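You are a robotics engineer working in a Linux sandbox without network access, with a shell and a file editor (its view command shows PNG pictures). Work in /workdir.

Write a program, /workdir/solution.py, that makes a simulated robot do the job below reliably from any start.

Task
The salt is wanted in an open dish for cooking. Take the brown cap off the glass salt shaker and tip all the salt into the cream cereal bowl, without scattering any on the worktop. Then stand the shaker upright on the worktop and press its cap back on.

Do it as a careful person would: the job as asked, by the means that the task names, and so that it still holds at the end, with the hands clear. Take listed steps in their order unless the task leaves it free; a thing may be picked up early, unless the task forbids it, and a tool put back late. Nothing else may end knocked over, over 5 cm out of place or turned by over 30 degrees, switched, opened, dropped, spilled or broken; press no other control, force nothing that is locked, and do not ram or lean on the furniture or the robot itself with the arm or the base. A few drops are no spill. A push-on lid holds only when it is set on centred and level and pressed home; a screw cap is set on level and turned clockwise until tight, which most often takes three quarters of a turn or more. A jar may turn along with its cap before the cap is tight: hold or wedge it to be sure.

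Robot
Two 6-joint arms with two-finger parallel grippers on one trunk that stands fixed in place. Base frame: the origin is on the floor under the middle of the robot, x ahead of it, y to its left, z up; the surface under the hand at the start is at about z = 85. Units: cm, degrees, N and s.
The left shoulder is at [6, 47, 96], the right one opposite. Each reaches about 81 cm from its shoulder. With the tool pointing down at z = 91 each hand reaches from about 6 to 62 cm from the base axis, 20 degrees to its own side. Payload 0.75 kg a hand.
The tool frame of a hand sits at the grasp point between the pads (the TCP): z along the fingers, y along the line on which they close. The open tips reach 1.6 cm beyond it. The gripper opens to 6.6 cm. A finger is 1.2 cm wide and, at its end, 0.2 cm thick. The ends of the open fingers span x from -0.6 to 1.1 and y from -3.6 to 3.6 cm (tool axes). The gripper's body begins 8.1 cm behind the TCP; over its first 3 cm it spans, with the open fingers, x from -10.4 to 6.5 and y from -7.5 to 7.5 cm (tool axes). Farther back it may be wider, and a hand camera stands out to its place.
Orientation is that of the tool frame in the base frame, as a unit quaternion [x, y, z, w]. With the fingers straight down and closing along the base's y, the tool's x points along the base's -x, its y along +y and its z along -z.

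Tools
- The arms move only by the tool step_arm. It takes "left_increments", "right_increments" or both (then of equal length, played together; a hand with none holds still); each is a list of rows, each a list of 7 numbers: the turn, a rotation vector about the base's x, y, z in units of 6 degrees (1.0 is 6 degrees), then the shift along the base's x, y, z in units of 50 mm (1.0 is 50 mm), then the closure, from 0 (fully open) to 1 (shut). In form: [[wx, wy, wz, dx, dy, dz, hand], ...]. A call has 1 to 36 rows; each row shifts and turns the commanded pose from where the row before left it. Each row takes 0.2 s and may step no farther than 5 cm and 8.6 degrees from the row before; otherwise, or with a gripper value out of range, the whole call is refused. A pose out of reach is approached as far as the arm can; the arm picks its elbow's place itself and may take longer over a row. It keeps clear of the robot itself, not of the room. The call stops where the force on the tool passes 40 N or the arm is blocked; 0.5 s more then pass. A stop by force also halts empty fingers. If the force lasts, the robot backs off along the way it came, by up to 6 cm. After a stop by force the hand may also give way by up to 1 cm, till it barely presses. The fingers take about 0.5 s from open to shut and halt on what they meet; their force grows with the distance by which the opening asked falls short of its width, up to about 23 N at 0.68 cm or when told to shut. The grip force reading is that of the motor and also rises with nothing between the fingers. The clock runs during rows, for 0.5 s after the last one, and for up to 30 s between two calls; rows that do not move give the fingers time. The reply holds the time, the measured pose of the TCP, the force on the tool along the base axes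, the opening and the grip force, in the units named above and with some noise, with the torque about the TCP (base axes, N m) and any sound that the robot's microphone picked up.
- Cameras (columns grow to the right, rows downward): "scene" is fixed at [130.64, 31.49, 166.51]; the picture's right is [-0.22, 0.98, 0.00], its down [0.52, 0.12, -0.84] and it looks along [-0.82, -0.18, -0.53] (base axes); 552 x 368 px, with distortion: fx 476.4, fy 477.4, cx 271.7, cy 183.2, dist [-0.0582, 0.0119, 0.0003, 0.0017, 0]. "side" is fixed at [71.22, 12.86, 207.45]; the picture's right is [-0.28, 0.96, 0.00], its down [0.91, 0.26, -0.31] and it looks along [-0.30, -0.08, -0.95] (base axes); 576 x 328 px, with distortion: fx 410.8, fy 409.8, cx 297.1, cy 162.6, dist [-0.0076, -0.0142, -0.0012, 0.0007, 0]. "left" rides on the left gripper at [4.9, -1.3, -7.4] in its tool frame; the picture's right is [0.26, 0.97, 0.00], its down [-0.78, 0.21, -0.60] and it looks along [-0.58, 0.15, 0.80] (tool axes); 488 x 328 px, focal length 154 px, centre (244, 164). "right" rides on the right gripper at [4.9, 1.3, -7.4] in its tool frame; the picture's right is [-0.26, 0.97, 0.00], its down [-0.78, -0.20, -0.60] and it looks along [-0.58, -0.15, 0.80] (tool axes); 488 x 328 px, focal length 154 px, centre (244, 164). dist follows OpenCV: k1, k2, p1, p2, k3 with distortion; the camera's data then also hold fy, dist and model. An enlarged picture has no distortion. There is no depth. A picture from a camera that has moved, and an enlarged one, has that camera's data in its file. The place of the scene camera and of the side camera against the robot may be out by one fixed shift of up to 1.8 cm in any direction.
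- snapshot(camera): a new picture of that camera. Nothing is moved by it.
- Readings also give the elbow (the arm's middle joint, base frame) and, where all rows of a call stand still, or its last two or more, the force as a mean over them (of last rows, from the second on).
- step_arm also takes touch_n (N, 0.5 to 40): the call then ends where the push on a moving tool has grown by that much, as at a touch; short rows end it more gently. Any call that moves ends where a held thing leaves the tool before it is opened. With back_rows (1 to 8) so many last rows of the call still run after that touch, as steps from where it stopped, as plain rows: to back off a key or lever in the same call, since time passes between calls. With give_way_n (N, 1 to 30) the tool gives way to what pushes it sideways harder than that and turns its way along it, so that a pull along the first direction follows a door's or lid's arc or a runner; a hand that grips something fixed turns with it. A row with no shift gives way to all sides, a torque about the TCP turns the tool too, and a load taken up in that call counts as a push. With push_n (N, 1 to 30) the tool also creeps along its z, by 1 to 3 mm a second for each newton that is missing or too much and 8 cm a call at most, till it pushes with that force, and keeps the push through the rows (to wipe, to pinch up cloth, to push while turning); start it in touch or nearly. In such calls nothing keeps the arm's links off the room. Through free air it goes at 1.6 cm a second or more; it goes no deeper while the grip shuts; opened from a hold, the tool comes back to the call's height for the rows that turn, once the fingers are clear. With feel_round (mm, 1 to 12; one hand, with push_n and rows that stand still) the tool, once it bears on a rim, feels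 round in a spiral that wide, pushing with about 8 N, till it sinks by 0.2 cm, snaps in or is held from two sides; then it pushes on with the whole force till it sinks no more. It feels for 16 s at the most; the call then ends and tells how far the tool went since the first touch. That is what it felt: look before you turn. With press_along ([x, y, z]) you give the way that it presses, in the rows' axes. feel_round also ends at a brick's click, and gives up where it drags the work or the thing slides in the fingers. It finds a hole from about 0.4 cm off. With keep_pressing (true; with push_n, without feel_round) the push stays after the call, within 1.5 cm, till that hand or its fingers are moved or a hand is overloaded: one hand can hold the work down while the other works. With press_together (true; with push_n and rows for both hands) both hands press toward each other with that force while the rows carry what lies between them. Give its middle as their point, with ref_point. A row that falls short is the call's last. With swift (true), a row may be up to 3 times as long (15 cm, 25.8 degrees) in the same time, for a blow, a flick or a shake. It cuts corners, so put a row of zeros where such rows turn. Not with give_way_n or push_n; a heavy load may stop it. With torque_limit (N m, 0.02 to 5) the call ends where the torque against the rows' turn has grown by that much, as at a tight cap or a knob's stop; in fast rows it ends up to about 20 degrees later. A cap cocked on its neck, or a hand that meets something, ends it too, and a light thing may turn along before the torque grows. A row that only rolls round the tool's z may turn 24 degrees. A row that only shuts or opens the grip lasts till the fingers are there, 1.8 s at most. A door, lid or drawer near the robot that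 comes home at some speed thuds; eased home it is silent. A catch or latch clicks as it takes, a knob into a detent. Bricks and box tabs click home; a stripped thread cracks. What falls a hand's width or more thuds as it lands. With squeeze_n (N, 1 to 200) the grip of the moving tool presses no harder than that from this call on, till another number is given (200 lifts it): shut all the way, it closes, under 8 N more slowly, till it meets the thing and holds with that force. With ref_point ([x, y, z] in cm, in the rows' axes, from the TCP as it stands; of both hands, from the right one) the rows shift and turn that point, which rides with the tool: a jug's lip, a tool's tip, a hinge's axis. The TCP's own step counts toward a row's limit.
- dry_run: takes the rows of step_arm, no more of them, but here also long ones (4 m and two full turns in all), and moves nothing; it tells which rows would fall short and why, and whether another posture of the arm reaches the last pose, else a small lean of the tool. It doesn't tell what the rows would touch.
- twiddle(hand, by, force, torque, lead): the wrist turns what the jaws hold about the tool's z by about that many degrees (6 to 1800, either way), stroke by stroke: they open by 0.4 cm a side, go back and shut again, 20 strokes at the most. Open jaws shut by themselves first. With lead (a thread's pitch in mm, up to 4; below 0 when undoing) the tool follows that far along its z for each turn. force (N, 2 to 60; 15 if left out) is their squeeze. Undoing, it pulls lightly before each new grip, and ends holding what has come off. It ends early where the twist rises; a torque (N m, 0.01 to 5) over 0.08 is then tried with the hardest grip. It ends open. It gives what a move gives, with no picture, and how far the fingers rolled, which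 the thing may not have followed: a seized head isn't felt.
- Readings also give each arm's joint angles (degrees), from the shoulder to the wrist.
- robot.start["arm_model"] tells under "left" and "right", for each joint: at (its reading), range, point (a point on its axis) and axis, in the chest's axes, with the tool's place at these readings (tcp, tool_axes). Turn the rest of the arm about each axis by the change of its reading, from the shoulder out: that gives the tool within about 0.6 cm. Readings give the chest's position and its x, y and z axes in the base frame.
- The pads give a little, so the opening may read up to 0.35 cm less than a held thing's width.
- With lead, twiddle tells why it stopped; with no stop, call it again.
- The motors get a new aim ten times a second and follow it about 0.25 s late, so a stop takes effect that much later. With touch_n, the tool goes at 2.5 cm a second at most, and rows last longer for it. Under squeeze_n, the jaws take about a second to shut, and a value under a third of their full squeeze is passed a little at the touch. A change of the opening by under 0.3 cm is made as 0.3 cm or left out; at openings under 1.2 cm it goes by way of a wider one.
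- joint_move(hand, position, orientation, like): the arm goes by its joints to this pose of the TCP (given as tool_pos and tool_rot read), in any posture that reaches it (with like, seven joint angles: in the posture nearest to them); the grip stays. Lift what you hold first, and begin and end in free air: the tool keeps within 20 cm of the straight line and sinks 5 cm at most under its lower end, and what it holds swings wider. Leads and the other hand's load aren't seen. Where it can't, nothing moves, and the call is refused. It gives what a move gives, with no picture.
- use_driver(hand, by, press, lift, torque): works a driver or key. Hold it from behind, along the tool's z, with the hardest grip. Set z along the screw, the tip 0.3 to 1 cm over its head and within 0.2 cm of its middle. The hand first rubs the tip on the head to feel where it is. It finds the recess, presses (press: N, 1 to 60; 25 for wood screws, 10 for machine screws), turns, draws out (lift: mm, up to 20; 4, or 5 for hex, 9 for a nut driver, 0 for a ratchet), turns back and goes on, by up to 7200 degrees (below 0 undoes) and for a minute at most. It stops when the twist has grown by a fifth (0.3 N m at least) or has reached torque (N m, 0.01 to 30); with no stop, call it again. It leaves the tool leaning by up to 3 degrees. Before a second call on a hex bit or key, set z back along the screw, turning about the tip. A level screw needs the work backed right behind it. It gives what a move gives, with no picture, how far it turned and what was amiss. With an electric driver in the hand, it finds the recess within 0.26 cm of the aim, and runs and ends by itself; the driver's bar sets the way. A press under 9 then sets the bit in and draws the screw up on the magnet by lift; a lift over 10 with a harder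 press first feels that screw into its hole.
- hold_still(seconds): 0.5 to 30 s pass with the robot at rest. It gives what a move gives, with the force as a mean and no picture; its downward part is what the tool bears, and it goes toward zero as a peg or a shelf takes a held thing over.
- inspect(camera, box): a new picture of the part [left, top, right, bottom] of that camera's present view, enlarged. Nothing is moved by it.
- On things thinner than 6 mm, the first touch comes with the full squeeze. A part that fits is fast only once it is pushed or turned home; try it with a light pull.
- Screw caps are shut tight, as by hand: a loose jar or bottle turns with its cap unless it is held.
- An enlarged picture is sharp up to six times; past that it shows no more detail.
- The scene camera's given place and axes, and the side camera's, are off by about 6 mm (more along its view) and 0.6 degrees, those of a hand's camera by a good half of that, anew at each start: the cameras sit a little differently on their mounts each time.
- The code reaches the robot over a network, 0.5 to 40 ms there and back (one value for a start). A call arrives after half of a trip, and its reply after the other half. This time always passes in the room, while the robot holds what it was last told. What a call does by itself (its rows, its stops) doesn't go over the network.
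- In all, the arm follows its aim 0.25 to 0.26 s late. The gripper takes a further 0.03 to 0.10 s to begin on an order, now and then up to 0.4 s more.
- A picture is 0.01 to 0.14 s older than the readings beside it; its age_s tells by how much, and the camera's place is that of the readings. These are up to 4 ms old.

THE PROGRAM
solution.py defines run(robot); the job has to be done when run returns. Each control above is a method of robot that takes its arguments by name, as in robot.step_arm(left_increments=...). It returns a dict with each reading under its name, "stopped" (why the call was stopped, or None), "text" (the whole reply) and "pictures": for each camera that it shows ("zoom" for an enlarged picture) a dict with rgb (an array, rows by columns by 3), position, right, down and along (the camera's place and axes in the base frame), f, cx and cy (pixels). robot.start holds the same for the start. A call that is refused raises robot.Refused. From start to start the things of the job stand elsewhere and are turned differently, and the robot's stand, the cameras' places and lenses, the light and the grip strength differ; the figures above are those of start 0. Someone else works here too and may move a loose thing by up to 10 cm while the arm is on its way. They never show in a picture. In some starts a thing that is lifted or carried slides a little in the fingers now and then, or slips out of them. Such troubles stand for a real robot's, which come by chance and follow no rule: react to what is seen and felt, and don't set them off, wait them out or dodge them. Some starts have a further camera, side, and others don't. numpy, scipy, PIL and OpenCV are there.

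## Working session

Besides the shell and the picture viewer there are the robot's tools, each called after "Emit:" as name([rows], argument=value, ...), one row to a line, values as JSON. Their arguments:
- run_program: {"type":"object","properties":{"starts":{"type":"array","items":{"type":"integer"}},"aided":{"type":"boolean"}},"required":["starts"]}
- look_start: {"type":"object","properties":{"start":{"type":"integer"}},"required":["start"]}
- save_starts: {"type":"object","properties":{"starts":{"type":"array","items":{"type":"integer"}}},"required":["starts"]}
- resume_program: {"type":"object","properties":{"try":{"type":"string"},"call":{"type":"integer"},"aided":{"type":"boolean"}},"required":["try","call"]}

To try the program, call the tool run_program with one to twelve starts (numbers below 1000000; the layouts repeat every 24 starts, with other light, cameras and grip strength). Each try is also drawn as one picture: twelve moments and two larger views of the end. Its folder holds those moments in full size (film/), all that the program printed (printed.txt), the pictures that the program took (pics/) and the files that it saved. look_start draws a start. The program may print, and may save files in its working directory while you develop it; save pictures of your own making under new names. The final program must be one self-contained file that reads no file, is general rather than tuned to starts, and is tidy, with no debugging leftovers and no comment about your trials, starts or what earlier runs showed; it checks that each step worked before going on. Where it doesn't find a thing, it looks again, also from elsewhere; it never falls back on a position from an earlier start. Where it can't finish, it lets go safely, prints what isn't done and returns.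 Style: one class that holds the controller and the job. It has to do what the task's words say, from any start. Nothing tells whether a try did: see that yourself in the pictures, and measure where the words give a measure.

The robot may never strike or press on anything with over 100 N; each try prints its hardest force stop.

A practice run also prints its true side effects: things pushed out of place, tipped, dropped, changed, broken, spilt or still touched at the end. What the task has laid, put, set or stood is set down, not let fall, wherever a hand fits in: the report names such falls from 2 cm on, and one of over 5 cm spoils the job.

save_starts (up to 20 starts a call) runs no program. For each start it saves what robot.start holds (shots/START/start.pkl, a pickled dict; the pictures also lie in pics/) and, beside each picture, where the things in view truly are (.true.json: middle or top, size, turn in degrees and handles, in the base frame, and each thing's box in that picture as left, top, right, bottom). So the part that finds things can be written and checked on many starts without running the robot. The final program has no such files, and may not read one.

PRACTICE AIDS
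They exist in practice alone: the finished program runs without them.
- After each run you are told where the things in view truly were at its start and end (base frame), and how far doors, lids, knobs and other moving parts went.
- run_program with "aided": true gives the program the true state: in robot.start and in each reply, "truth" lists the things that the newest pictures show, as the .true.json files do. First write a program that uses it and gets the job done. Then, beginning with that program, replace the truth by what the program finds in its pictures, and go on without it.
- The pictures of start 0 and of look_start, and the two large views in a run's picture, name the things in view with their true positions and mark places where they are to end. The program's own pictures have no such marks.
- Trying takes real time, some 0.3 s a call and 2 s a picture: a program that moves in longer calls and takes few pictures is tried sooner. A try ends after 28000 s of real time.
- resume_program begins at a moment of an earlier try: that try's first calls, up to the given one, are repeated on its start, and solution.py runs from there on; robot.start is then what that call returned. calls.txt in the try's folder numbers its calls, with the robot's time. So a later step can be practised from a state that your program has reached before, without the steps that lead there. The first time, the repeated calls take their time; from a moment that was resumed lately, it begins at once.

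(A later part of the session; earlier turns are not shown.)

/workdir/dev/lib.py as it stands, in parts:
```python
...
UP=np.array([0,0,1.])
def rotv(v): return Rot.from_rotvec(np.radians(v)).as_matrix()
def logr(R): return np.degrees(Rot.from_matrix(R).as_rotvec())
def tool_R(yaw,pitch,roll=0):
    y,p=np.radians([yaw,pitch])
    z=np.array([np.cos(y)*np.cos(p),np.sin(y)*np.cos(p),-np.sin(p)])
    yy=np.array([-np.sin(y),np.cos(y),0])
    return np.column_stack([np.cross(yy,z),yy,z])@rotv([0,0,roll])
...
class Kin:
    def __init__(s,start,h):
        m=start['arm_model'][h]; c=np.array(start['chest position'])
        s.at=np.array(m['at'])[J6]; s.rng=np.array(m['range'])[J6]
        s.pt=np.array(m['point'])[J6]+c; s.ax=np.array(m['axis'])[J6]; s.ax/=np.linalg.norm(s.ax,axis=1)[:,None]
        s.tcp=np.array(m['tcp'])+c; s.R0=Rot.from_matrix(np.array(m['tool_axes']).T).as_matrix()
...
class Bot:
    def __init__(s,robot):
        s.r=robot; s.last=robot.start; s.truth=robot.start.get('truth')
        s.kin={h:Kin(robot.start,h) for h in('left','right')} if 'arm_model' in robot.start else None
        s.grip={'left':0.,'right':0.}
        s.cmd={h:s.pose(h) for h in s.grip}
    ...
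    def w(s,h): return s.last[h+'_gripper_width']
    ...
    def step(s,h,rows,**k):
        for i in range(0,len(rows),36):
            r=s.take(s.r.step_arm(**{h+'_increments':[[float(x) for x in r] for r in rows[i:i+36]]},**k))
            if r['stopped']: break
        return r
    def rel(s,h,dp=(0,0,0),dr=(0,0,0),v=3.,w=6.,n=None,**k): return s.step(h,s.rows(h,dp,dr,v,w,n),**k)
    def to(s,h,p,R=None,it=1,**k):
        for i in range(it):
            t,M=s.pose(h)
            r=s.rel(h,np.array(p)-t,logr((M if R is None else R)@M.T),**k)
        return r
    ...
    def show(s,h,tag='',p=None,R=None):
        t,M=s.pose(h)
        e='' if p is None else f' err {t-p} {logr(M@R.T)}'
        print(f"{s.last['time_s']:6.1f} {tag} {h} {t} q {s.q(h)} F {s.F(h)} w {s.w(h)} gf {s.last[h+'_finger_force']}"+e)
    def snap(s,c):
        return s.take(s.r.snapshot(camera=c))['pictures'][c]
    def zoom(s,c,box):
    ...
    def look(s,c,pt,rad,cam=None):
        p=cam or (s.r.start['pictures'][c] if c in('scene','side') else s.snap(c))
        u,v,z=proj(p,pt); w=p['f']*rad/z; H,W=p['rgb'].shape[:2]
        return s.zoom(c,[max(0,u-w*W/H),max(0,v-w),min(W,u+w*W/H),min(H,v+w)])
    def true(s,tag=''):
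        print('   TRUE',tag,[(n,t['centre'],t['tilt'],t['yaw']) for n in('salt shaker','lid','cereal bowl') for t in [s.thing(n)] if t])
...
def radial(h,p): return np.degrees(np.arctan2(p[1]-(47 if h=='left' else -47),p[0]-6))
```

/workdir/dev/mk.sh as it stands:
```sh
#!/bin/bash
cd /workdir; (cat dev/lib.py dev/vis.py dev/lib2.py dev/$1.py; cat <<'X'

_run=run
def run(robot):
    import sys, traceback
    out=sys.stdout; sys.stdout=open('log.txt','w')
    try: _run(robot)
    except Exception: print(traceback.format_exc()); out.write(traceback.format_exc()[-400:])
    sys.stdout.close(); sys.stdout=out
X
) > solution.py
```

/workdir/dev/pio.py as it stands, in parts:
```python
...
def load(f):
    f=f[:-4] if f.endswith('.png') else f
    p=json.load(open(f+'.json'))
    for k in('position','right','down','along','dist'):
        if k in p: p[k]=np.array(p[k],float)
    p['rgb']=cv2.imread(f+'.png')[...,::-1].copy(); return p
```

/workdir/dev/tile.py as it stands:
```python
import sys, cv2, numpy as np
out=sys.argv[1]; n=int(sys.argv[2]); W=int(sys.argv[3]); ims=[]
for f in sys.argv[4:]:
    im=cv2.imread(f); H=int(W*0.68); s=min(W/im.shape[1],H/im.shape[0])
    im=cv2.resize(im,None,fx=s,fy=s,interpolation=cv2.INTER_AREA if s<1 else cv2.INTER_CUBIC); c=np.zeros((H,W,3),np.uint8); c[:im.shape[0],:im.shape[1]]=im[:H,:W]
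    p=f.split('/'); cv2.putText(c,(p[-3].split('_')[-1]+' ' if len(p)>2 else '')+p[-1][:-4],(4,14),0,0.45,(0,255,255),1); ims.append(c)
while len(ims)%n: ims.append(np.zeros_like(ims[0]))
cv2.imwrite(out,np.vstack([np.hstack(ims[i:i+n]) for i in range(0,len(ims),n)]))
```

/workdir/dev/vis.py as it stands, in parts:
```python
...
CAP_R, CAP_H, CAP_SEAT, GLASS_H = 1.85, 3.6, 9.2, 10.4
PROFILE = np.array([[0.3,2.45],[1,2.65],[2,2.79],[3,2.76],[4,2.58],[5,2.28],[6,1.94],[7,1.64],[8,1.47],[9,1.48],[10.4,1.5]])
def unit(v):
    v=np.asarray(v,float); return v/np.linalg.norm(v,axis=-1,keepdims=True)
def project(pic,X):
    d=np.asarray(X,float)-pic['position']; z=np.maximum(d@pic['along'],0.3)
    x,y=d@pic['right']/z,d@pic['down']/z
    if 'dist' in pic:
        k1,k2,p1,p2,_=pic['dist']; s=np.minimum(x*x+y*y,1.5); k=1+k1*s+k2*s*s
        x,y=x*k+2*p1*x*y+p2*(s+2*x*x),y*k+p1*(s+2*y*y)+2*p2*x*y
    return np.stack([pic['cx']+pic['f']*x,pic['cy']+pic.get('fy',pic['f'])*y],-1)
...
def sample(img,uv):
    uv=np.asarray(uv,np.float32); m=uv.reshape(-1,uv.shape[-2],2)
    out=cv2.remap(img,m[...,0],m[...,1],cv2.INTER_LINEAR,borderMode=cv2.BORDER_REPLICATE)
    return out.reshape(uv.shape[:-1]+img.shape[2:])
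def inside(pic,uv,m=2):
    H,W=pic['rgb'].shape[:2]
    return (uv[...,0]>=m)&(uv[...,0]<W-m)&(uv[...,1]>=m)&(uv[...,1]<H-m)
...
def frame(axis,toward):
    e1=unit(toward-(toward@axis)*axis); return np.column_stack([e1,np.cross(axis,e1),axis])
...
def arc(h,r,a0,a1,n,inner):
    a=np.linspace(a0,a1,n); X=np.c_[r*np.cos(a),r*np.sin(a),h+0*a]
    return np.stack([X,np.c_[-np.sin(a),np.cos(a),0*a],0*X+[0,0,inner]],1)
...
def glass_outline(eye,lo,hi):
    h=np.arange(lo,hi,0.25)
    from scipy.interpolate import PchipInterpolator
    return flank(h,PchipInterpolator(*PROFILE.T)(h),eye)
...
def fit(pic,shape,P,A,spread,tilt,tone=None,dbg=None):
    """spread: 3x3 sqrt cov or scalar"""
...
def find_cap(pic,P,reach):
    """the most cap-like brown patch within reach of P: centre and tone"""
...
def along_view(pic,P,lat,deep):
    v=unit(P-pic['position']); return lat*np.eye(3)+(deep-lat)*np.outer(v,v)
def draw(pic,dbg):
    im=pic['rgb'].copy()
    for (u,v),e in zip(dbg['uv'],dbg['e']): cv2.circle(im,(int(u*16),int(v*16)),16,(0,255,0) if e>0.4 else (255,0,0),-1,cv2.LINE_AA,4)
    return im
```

View /workdir/dev/t.png

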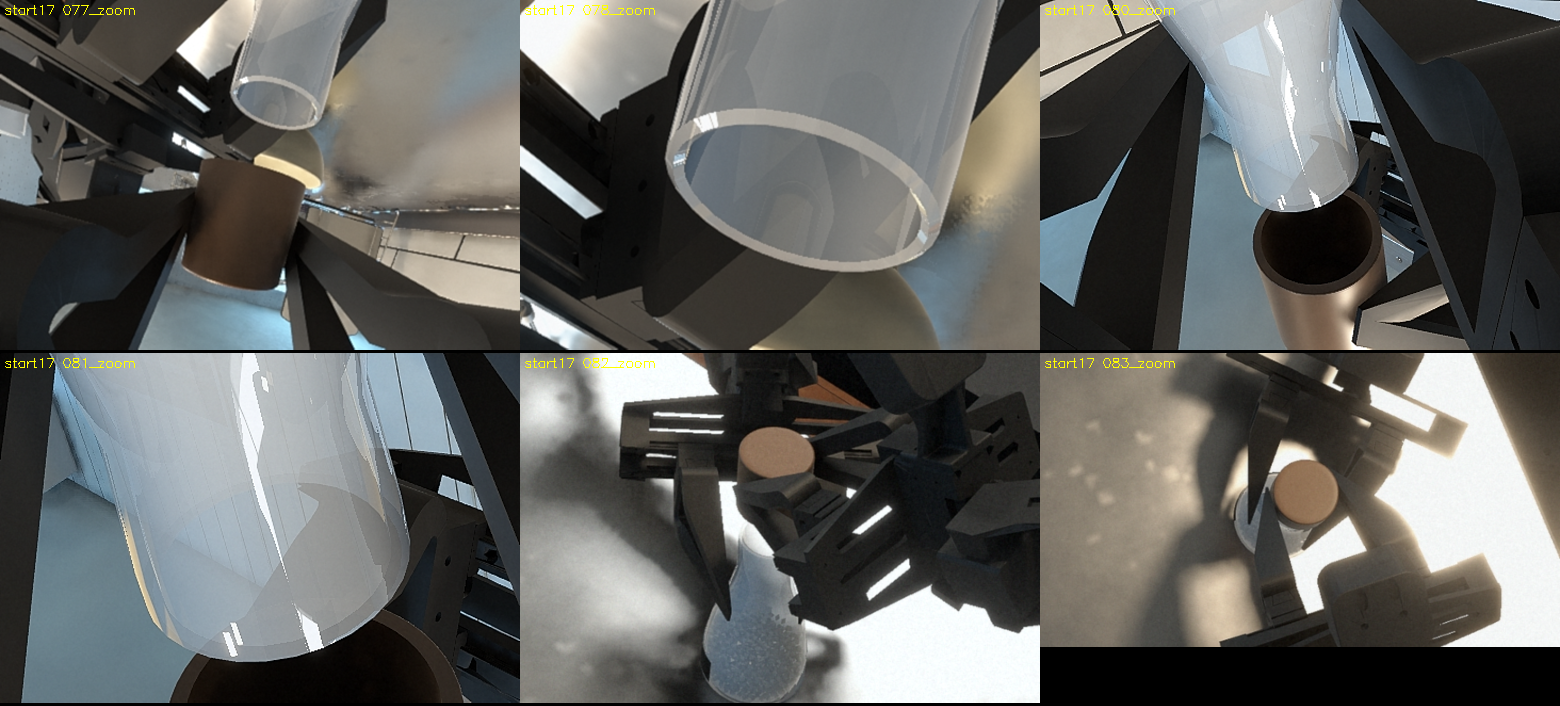

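```bash
cd /workdir; tail -2 runs/009_start17/calls.txt; python3 - <<'E'
import pickle
s=pickle.load(open('shots/17/start.pkl','rb'))
open('dev/am17.py','w').write('AM='+repr({'arm_model':s['arm_model'],'chest position':s['chest position']})+'\nFIX='+repr({c:{k:(v.tolist() if hasattr(v,'tolist') else v) for k,v in s['pictures'][c].items() if k!='rgb'} for c in('scene','side')})+'\n')
E
cat dev/am17.py > dev/e5.py; cat >> dev/e5.py <<'E'
def follow(b,h,poses,**kw):
    rows=[]; t,M=poses[0]
    for p,R in poses[1:]:
        rows+=b.rows(h,p-t,logr(R@M.T),v=kw.get('v',3),w=kw.get('w',7)); t,M=p,R
    return b.step(h,rows)
def run(robot):
    b=Bot(robot); b.kin={h:Kin(AM,h) for h in('left','right')}
    sc=b.snap('scene'); sd=b.snap('side'); h='right'
    B=np.array([51.1,-15.8,85])+[2.1,-0.8,0.9]
    t,M=b.pose(h); A=unit([-0.047,-0.033,1]); m=(np.array([49.03,9.51,96.95])-0.6*A-t)@M
    b.rel('left',[0,10,3]); b.rel(h,[0,0,9],v=1.5); b.show(h,'lifted')
    R0=tool_R(10,15)
    def pose(roll,H,R0=R0):
        R=R0@rotv([0,0,-roll]); return B+[0,0,H]-R@m,R
    b.to(h,*pose(0,19),it=2,v=2); b.show(h,'over')
    prev=pose(0,19)
    for roll,H in((45,17.5),(70,15),(85,13),(100,13),(115,13),(130,13),(150,13.5),(180,14),(180,14)):
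        new=pose(roll,H); follow(b,h,[prev,new],w=4); prev=new
        b.show(h,str(roll),*new); b.look('scene',B+[-2,0,8],13,sc); b.true()
    b.look('side',B+[-2,0,3],13,sd); b.snap(h)
    follow(b,h,[prev,pose(130,15),pose(70,17),pose(0,20)]); b.look('side',B+[-2,0,3],13,sd); b.snap(h)
E
dev/mk.sh e5
```

```text
76 40.0 s inspect
77 40.0 s inspect
```

Emit:
resume_program(try="runs/009_start17", call=77, aided=true)

```text
start 17: the program ran to its end; ended at 68 s after 29 calls; force stops 0; side effects: none; picture: runs/010_start17/film.png
truly, at the start (base frame, cm): salt shaker middle [47.0, 10.3, 90.2], turned 4.0 degrees; cereal bowl middle [51.1, -15.8, 88.4], turned -35.0 degrees; middle worktop top [60.0, -1.0, 85.0], turned -90.0 degrees; lid middle [47.0, 10.3, 96.0], turned 4.0 degrees
truly, at the end (base frame, cm): salt shaker middle [46.9, 10.3, 90.2], turned 4.0 degrees; cereal bowl middle [51.1, -15.8, 88.4], turned -35.0 degrees; middle worktop top [60.0, -1.0, 85.0], turned -90.0 degrees; lid middle [46.9, 10.3, 96.2], turned 7.0 degrees; chopping board middle [75.7, -35.3, 105.7], turned 0.0 degrees; cutlery drawer middle [51.5, -12.0, 68.8], slid to 0.0 (shut 0.0, open 40.0); dish rack middle [61.8, -49.9, 97.4], turned -90.0 degrees; drip tray middle [61.1, -53.5, 88.4], turned -90.0 degrees; grill control flap middle [33.2, 41.4, 71.2], turned to -0.0 degrees (shut 0.0, open 42.0)
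truly, parts that move: cutlery drawer slides from 0 (shut) to 400 (open) mm: 0 at the start, 0 to 0 on the way, 0 at the end; grill control flap turns from 0 (shut) to 42 (open) degrees: -0 at the start, -0 to -0 on the way, -0 at the end
```

```bash
cd /workdir; cat runs/010_start17/log.txt | sed "s/('cereal.*//" | cut -c1-200 | head -12; python3 dev/tile.py dev/t.png 3 480 $(ls runs/010_start17/pics/*zoom.png | tail -11 | sed -n '1p;4p;8p')
```

```text
  43.1 lifted right [48.88  9.6  98.56] q [  56.6   41.2   70.8 -118.9   15.6  122.1] F [ 0.3  0.8 -7.4] w 6.59 gf 0.0
  47.3 over right [ 52.6  -16.87 101.99] q [  44.3   14.8  108.6 -112.9   36.5  127.6] F [6.9 7.  0.3] w 6.59 gf 0.0
  50.2 45 right [ 53.36 -19.53 100.8 ] q [  39.9   13.6  112.5 -121.3   33.    89.8] F [11.1 11.5 -6.1] w 6.59 gf 0.0 err [-0.12 -0.31  0.16] [0.59 0.48 0.96]
   TRUE  [('salt shaker', [46.9, 10.3, 90.2], 0, 4.0), ('lid', [46.9, 10.3, 96.2], 0, 7.0), 
  52.2 70 right [ 53.87 -20.35 100.47] q [  38.1   13.6  113.4 -125.9   31.9   69.1] F [ 5.6  6.4 -1.5] w 6.59 gf 0.0 err [-0.11 -0.3   1.01] [1.19 0.43 1.36]
   TRUE  [('salt shaker', [46.9, 10.3, 90.2], 0, 4.0), ('lid', [46.9, 10.3, 96.2], 0, 7.0), 
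  53.5 85 right [ 54.04 -20.78 100.35] q [  37.3   13.6  113.9 -128.3   31.7   56.6] F [1.3 1.9 4.2] w 6.59 gf 0.1 err [-0.22 -0.55  1.96] [1.72 0.36 1.56]
   TRUE  [('salt shaker', [46.9, 10.3, 90.2], 0, 4.0), ('lid', [46.9, 10.3, 96.2], 0, 7.0), 
  54.8 100 right [ 54.17 -20.87 100.09] q [  37.1   13.6  113.1 -125.1   30.1   37.4] F [-6.7 -3.9 -2.5] w 6.59 gf 0.1 err [-0.34 -0.71  0.75] [0.25 1.77 1.67]
   TRUE  [('salt shaker', [46.9, 10.3, 90.2], 0, 4.0), ('lid', [46.9, 10.3, 96.2], 0, 7.0), 
  56.1 115 right [ 54.45 -20.68 100.48] q [  37.1   13.6  111.6 -121.1   28.9   18.5] F [-3.4 -2.1 -6.1] w 6.59 gf 0.0 err [-0.25 -0.84  0.23] [0.24 2.62 1.27]
   TRUE  [('salt shaker', [46.9, 10.3, 90.2], 0, 4.0), ('lid', [46.9, 10.3, 96.2], 0, 7.0), 
```

View /workdir/dev/t.png

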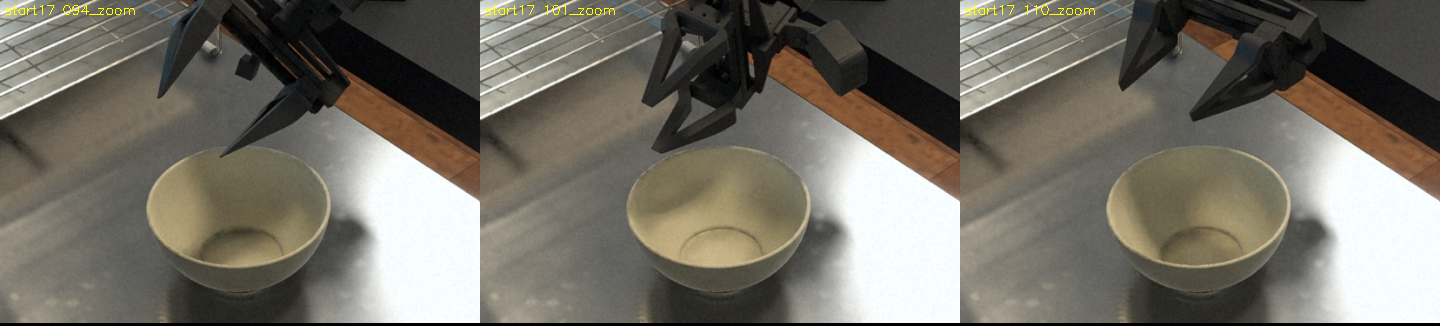

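```bash
cd /workdir; sed -i "s/s.grip={'left':0.,'right':0.}/s.grip={h:float(s.last[h+'_finger_force']>5) for h in('left','right')}/" dev/lib.py; dev/mk.sh e5
```

```text
(no output)
```

Emit:
resume_program(try="runs/009_start17", call=77, aided=true)

```text
start 17: the program ran to its end; ended at 68 s after 29 calls; force stops 0; side effects: salt shaker is still touched; salt shaker/cap is still touched; picture: runs/011_start17/film.png
truly, at the start (base frame, cm): salt shaker middle [47.0, 10.3, 90.2], turned 4.0 degrees; cereal bowl middle [51.1, -15.8, 88.4], turned -35.0 degrees; middle worktop top [60.0, -1.0, 85.0], turned -90.0 degrees; lid middle [47.0, 10.3, 96.0], turned 4.0 degrees
truly, at the end (base frame, cm): salt shaker middle [51.1, -15.9, 101.9], turned -28.0 degrees; cereal bowl middle [51.1, -15.8, 88.4], turned -35.0 degrees; middle worktop top [60.0, -1.0, 85.0], turned -90.0 degrees; lid middle [46.9, 20.1, 103.8], turned 4.0 degrees; chopping board middle [75.7, -35.3, 105.7], turned 0.0 degrees; cutlery drawer middle [51.5, -12.0, 68.8], slid to 0.0 (shut 0.0, open 40.0); dish rack middle [61.8, -49.9, 97.4], turned -90.0 degrees; drip tray middle [61.1, -53.5, 88.4], turned -90.0 degrees
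truly, parts that move: right plus key slides from 0 (shut) to 2 (open) mm: -0 at the start, -0 to -0 on the way, -0 at the end; right minus key slides from 0 (shut) to 2 (open) mm: -0 at the start, -0 to -0 on the way, -0 at the end; right ring button slides from 0 (shut) to 2 (open) mm: -0 at the start, -0 to -0 on the way, -0 at the end; cutlery drawer slides from 0 (shut) to 400 (open) mm: 0 at the start, 0 to 0 on the way, 0 at the end
```

```bash
cd /workdir; cat runs/011_start17/log.txt | sed "s/, ('lid.*//" | cut -c1-200 | head -32; python3 dev/tile.py dev/t.png 4 400 $(ls runs/011_start17/pics/*zoom.png | tail -10) $(ls runs/011_start17/pics/*right.png | tail -2)
```

```text
  43.1 lifted right [48.86  9.64 98.06] q [  56.7   41.7   70.8 -118.5   15.6  121.8] F [ 0.6  1.3 -9.1] w 3.51 gf 29.1
  47.3 over right [ 52.54 -16.97 102.23] q [  44.3   14.4  108.7 -112.6   36.6  127.8] F [ 5.7  7.4 -1.2] w 3.51 gf 29.4
  50.2 45 right [ 53.3  -19.49 100.85] q [  39.9   13.5  112.5 -120.9   32.9   90.1] F [11.2 12.2 -7.5] w 3.51 gf 29.5 err [-0.18 -0.27  0.21] [1.08 0.68 0.65]
   TRUE  [('salt shaker', [52.3, -19.3, 99.4], 42, -8.0)
  52.2 70 right [ 53.8  -20.42 100.43] q [  38.    13.5  113.4 -125.6   31.5   69.3] F [ 7.9  7.8 -3.3] w 3.51 gf 29.3 err [-0.18 -0.37  0.97] [1.57 0.88 1.32]
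   TRUE  [('salt shaker', [53.1, -20.6, 99.5], 66, 10.0)
  53.5 85 right [ 54.01 -20.8  100.33] q [  37.1   13.5  114.  -128.8   31.4   57.7] F [2.2 3.2 1.4] w 3.51 gf 29.2 err [-0.25 -0.57  1.94] [2.47 0.6  1.64]
   TRUE  [('salt shaker', [53.4, -21.1, 99.8], 79, 21.0)
  54.8 100 right [ 54.03 -20.79  99.95] q [  37.1   13.5  113.4 -125.3   29.6   38.6] F [-6.1 -2.9 -5. ] w 3.51 gf 28.6 err [-0.48 -0.63  0.61] [1.31 2.28 1.66]
   TRUE  [('salt shaker', [53.6, -21.1, 100.0], 94, 32.0)
  56.2 115 right [ 54.31 -20.56 100.3 ] q [  37.1   13.5  111.7 -120.9   28.    18.8] F [-2.6 -2.5 -7.4] w 3.51 gf 29.2 err [-0.39 -0.72  0.05] [0.76 3.38 1.64]
   TRUE  [('salt shaker', [54.0, -20.6, 100.8], 107, 41.0)
  57.5 130 right [ 54.58 -20.08 101.03] q [  37.6   13.4  109.5 -114.8   27.2   -2.4] F [-2.  -1.2 -7.9] w 3.49 gf 29.0 err [-0.25 -0.79 -0.03] [0.42 4.11 1.24]
   TRUE  [('salt shaker', [54.3, -19.9, 102.0], 120, 48.0)
  59.2 150 right [ 54.63 -18.88 102.37] q [  39.1   13.4  106.3 -105.8   27.4  -31.5] F [-1.4 -2.1 -7.3] w 3.49 gf 29.0 err [-0.24 -0.6  -0.02] [0.09 4.41 0.91]
   TRUE  [('salt shaker', [54.4, -18.2, 103.9], 135, 54.0)
  61.3 180 right [ 54.4  -17.16 104.57] q [ 41.6  13.3 102.  -96.8  29.6 -70. ] F [-7.4 -9.8 -2.5] w 3.49 gf 28.7 err [-0.28 -0.76  1.16] [0.5  3.83 0.04]
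   TRUE  [('salt shaker', [54.0, -15.5, 106.4], 148, 58.0)
  62.1 180 right [ 54.41 -17.14 104.6 ] q [ 41.6  13.3 102.  -96.8  29.6 -70.1] F [-7.9 -8.6 -1.6] w 3.49 gf 29.0 err [-0.27 -0.74  1.19] [0.5  3.83 0.04]
   TRUE  [('salt shaker', [54.0, -15.5, 106.5], 148, 58.0)
```

View /workdir/dev/t.png

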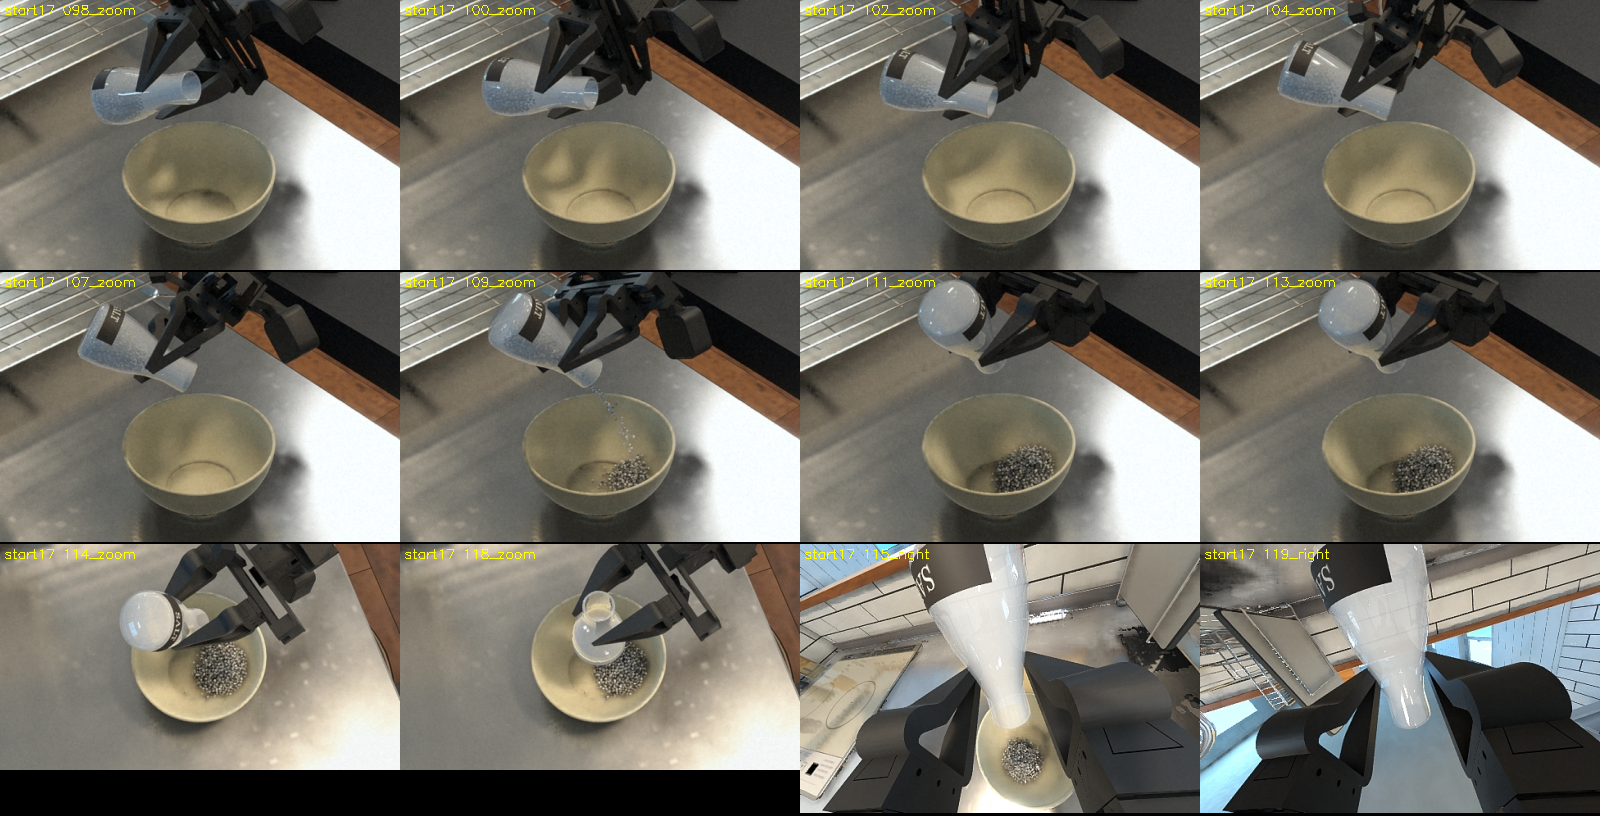

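```bash
cd /workdir; cat >> dev/vis.py <<'E'
MOUTH_R,MOUTH_IN=1.5,1.33
def shape_mouth(eye,low=8.4):
    o=np.array([0,0,GLASS_H]); g=glass_outline(eye+o,low,10.2); g[:,0]-=o; g[:,2]-=o
    c=np.vstack([g,arc(0,MOUTH_R,0,6.15,44,0),arc(0,MOUTH_IN,0,6.15,44,0)])
    return c,np.zeros(len(c),bool)
def resid(d):
    E,K=d['E'],d['K']; k=max(3,int(0.15*d['scale'])); w=E[:,K-k:K+k+1]
    return (w.argmax(1)-k)/d['scale'],w.max(1)
E
cat > dev/t3.py <<'E'
import sys,glob; sys.path.insert(0,'dev')
exec(open('dev/lib.py').read()); exec(open('dev/vis.py').read()); from pio import load
P0=np.array([46.55,10.4,95.13]); A0=unit([-0.04,-0.058,1])
for i,f in enumerate(['077','078']):
    z=load(f'runs/009_start17/pics/{f}_zoom'); d={}
    P,A,q1,q2=fit(z,shape_mouth,P0-0.6*A0,A0,0.25,2,None,d); print(P,np.degrees(A[:2]),q2,d['scale'],'exp',P0-0.6*A0)
    r,e=resid(d); print(r[:16],r[-88:-44],r[-44:],sep='\n')
    cv2.imwrite(f'dev/o_{i}.png',draw(z,d)[...,::-1])
z=load('runs/009_start17/pics/077_zoom'); d={}
P1,tone,sc=find_cap(z,P0+[.1,-.1,3.4],1); print(tone,sc)
P,A,q1,q2=fit(z,shape_cap,P0+[.1,-.1,3.4],A0,0.3,3,tone,d); print(P,np.degrees(A[:2]),q1); print(resid(d)[0])
cv2.imwrite(f'dev/o_2.png',draw(z,d)[...,::-1])
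E
python3 dev/t3.py; python3 dev/tile.py dev/t.png 3 520 dev/o_{0,1,2}.png
```

```text
[46.77 10.84 94.59] [-3.23 -1.51] 0.84387904 28.632847591583555 exp [46.57 10.43 94.53]
[-0.14 -0.14 -0.07  0.    0.03  0.03  0.03  0.03 -0.03  0.    0.    0.    0.03  0.03  0.03  0.03]
[-0.14 -0.14 -0.14 -0.14 -0.14  0.03  0.   -0.14  0.1   0.07  0.03  0.03  0.03  0.03  0.03  0.03  0.07  0.07  0.07  0.07  0.07  0.07  0.07  0.07  0.07  0.03  0.07  0.03  0.03  0.03  0.03  0.03  0.03
  0.03  0.03  0.07  0.1  -0.1   0.    0.03  0.03  0.03 -0.14 -0.14]
[-0.03 -0.03 -0.03 -0.03 -0.03 -0.03  0.    0.   -0.03 -0.03 -0.03  0.14  0.14  0.14  0.14  0.14  0.14  0.14  0.14  0.14  0.1   0.1   0.1   0.1   0.1   0.1   0.1   0.1   0.1   0.1   0.14  0.14  0.14
  0.14 -0.03 -0.03 -0.03 -0.03 -0.03  0.    0.14  0.14 -0.03 -0.03]
[46.77 10.87 94.62] [-3.14 -1.14] 0.8287857 86.63137851016512 exp [46.57 10.43 94.53]
[ 0.    0.01  0.02  0.02  0.02 -0.03 -0.02 -0.01  0.01  0.01  0.02  0.02  0.02  0.01  0.01  0.01]
[ 0.01  0.01  0.01  0.01  0.01  0.01  0.01 -0.14  0.08  0.02  0.01  0.01  0.01  0.01  0.    0.01  0.01  0.02  0.02  0.02  0.02  0.02  0.03  0.03  0.03  0.02  0.02  0.02  0.02  0.01  0.01  0.01  0.01
  0.02  0.02  0.03  0.08 -0.14 -0.14  0.01  0.01  0.01  0.01  0.01]
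[-0.03 -0.03 -0.03 -0.02 -0.02 -0.01  0.    0.   -0.02 -0.05 -0.05 -0.03  0.14  0.13  0.1   0.1   0.1   0.09  0.09  0.09  0.09  0.09  0.09  0.09  0.09  0.09  0.09  0.1   0.1   0.1   0.1   0.13 -0.01
 -0.01 -0.02 -0.01 -0.01 -0.01 -0.01 -0.01 -0.02 -0.02 -0.02 -0.03]
[0.25 0.25 3.95] 0.24384417
[46.6  10.25 98.58] [-0.96 -2.91] 1.3544135
[ 0.08  0.    0.    0.04  0.08 -0.08 -0.04 -0.04 -0.04 -0.04 -0.08 -0.08  0.    0.    0.    0.   -0.04 -0.04 -0.04 -0.04 -0.08  0.08  0.04  0.04  0.04  0.04  0.04  0.04  0.04 -0.04 -0.08 -0.04 -0.04
 -0.04  0.    0.    0.    0.    0.04  0.04  0.04  0.    0.    0.    0.   -0.04  0.    0.   -0.04 -0.04 -0.04 -0.04 -0.04 -0.04 -0.04 -0.04 -0.04  0.08  0.08  0.    0.12  0.    0.    0.  ]
```

View /workdir/dev/t.png

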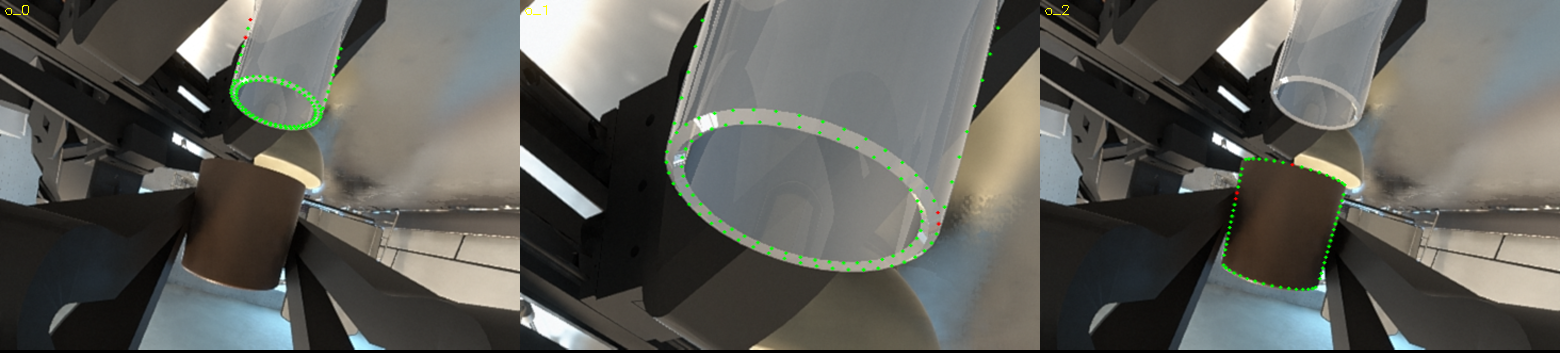

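```bash
cd /workdir; cat > dev/t4.py <<'E'
import sys,glob; sys.path.insert(0,'dev')
exec(open('dev/lib.py').read()); exec(open('dev/vis.py').read()); from pio import load
from scipy.interpolate import PchipInterpolator
if len(sys.argv)>1: PROFILE=np.array(eval(sys.argv[1]))
data=[]
for s in [3,4,10,15,17,11]:
    for i,(h,last,truth,cam,z) in enumerate(pickle.load(open(f'runs/005_start{s}/log.pkl','rb'))):
        T=np.array([t for t in truth if t['name']=='lid' and t['size'][2]>3][0]['centre'])
        P,tone,sc=find_cap(z,T,4); P,A,q1,q2=fit(z,shape_capped,P,UP,along_view(z,P,0.4,1.2),4,tone)
        data.append((z,P,A)); F=tool_R(radial(h,T),0)
        print('%5.2f %5.1f |'%(((P-T)@F)[2],np.degrees(A@F)[2]),end='\n' if i==5 else '')
hs=np.arange(0,13.2,0.04); offs=np.arange(-0.5,0.5,0.01); acc=np.zeros((len(hs),len(offs))); cnt=acc.copy()
rr=np.where(hs<9.2,PchipInterpolator(*PROFILE.T)(hs),1.85); sl=np.where(hs<9.2,PchipInterpolator(*PROFILE.T).derivative()(hs),0)
for z,P,A in data:
    F=frame(A,z['position']-P); O=P-11*A; eye=(z['position']-O)@F
    r=rr[:,None]+offs; c=np.clip((r+sl[:,None]*(eye[2]-hs[:,None]))/eye[0],-.95,.95)
    for sg in(1,-1):
        X=np.stack([r*c,sg*r*np.sqrt(1-c*c),hs[:,None]+0*r],-1)@F.T+O; uv=project(z,X)
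        v=np.log(sample(z['rgb'].astype(np.float32),uv)+20); g=np.linalg.norm(np.gradient(v,axis=1),axis=2)*5; g=g/(g+0.05); ok=inside(z,uv)
        acc+=g*ok; cnt+=ok
m=acc/np.maximum(cnt,1)
for h in np.arange(1,12.6,0.5):
    i=int(h/0.04); w=m[i-2:i+3].mean(0); print('%.1f r %.2f peak %+.2f (%.2f) n %d'%(h,rr[i],offs[w.argmax()],w.max(),cnt[i,50]),end=' | ' if h%1==0 else '\n')
im=cv2.resize((np.clip((m[::-1]-0.1)/0.6,0,1)*255).astype(np.uint8),None,fx=3,fy=1.5); im[::10,150]=255
cv2.imwrite('dev/t.png',im)
E
python3 dev/t4.py
```

```text
-0.10   2.6 | 0.45   5.8 | 0.16  -1.4 | 0.09   0.5 | 0.52   1.2 | 0.46  -0.1 |
 0.06   0.8 | 0.38   3.3 |-0.13   1.4 | 0.11   0.5 | 0.31   0.9 | 0.32   1.7 |
 0.26   2.2 | 0.59   5.0 | 0.33   2.9 | 1.64   0.7 | 1.72  -0.2 | 1.57   1.1 |
-0.59   3.3 | 0.24   7.0 |-0.14  -2.1 | 0.45  -2.4 | 0.24   1.2 | 0.24  -1.9 |
 0.05   2.6 | 0.12   0.4 | 0.06  -0.4 | 0.56   0.4 | 0.74   1.6 | 0.73   0.1 |
 0.40   2.4 | 0.81   4.7 | 0.51   4.0 | 0.46   0.8 | 0.67   1.0 | 0.65   2.2 |
1.0 r 2.65 peak +0.04 (0.70) n 25 | 1.5 r 2.74 peak +0.05 (0.76) n 33
2.0 r 2.79 peak +0.04 (0.79) n 48 | 2.5 r 2.78 peak -0.01 (0.81) n 51
3.0 r 2.76 peak -0.07 (0.80) n 54 | 3.5 r 2.70 peak -0.09 (0.79) n 57
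4.0 r 2.58 peak -0.07 (0.77) n 58 | 4.5 r 2.45 peak -0.10 (0.76) n 61
5.0 r 2.28 peak -0.08 (0.76) n 62 | 5.5 r 2.12 peak -0.07 (0.74) n 62
6.0 r 1.94 peak -0.06 (0.73) n 64 | 6.5 r 1.78 peak -0.03 (0.74) n 65
7.0 r 1.64 peak +0.02 (0.74) n 69 | 7.5 r 1.53 peak +0.04 (0.77) n 70
8.0 r 1.47 peak +0.03 (0.74) n 71 | 8.5 r 1.47 peak +0.03 (0.71) n 72
9.0 r 1.48 peak +0.32 (0.56) n 72 | 9.5 r 1.85 peak +0.01 (0.85) n 72
10.0 r 1.85 peak +0.01 (0.84) n 72 | 10.5 r 1.85 peak +0.03 (0.84) n 72
11.0 r 1.85 peak +0.02 (0.82) n 72 | 11.5 r 1.85 peak +0.04 (0.82) n 72
12.0 r 1.85 peak +0.02 (0.82) n 72 | 12.5 r 1.85 peak +0.03 (0.80) n 72
```

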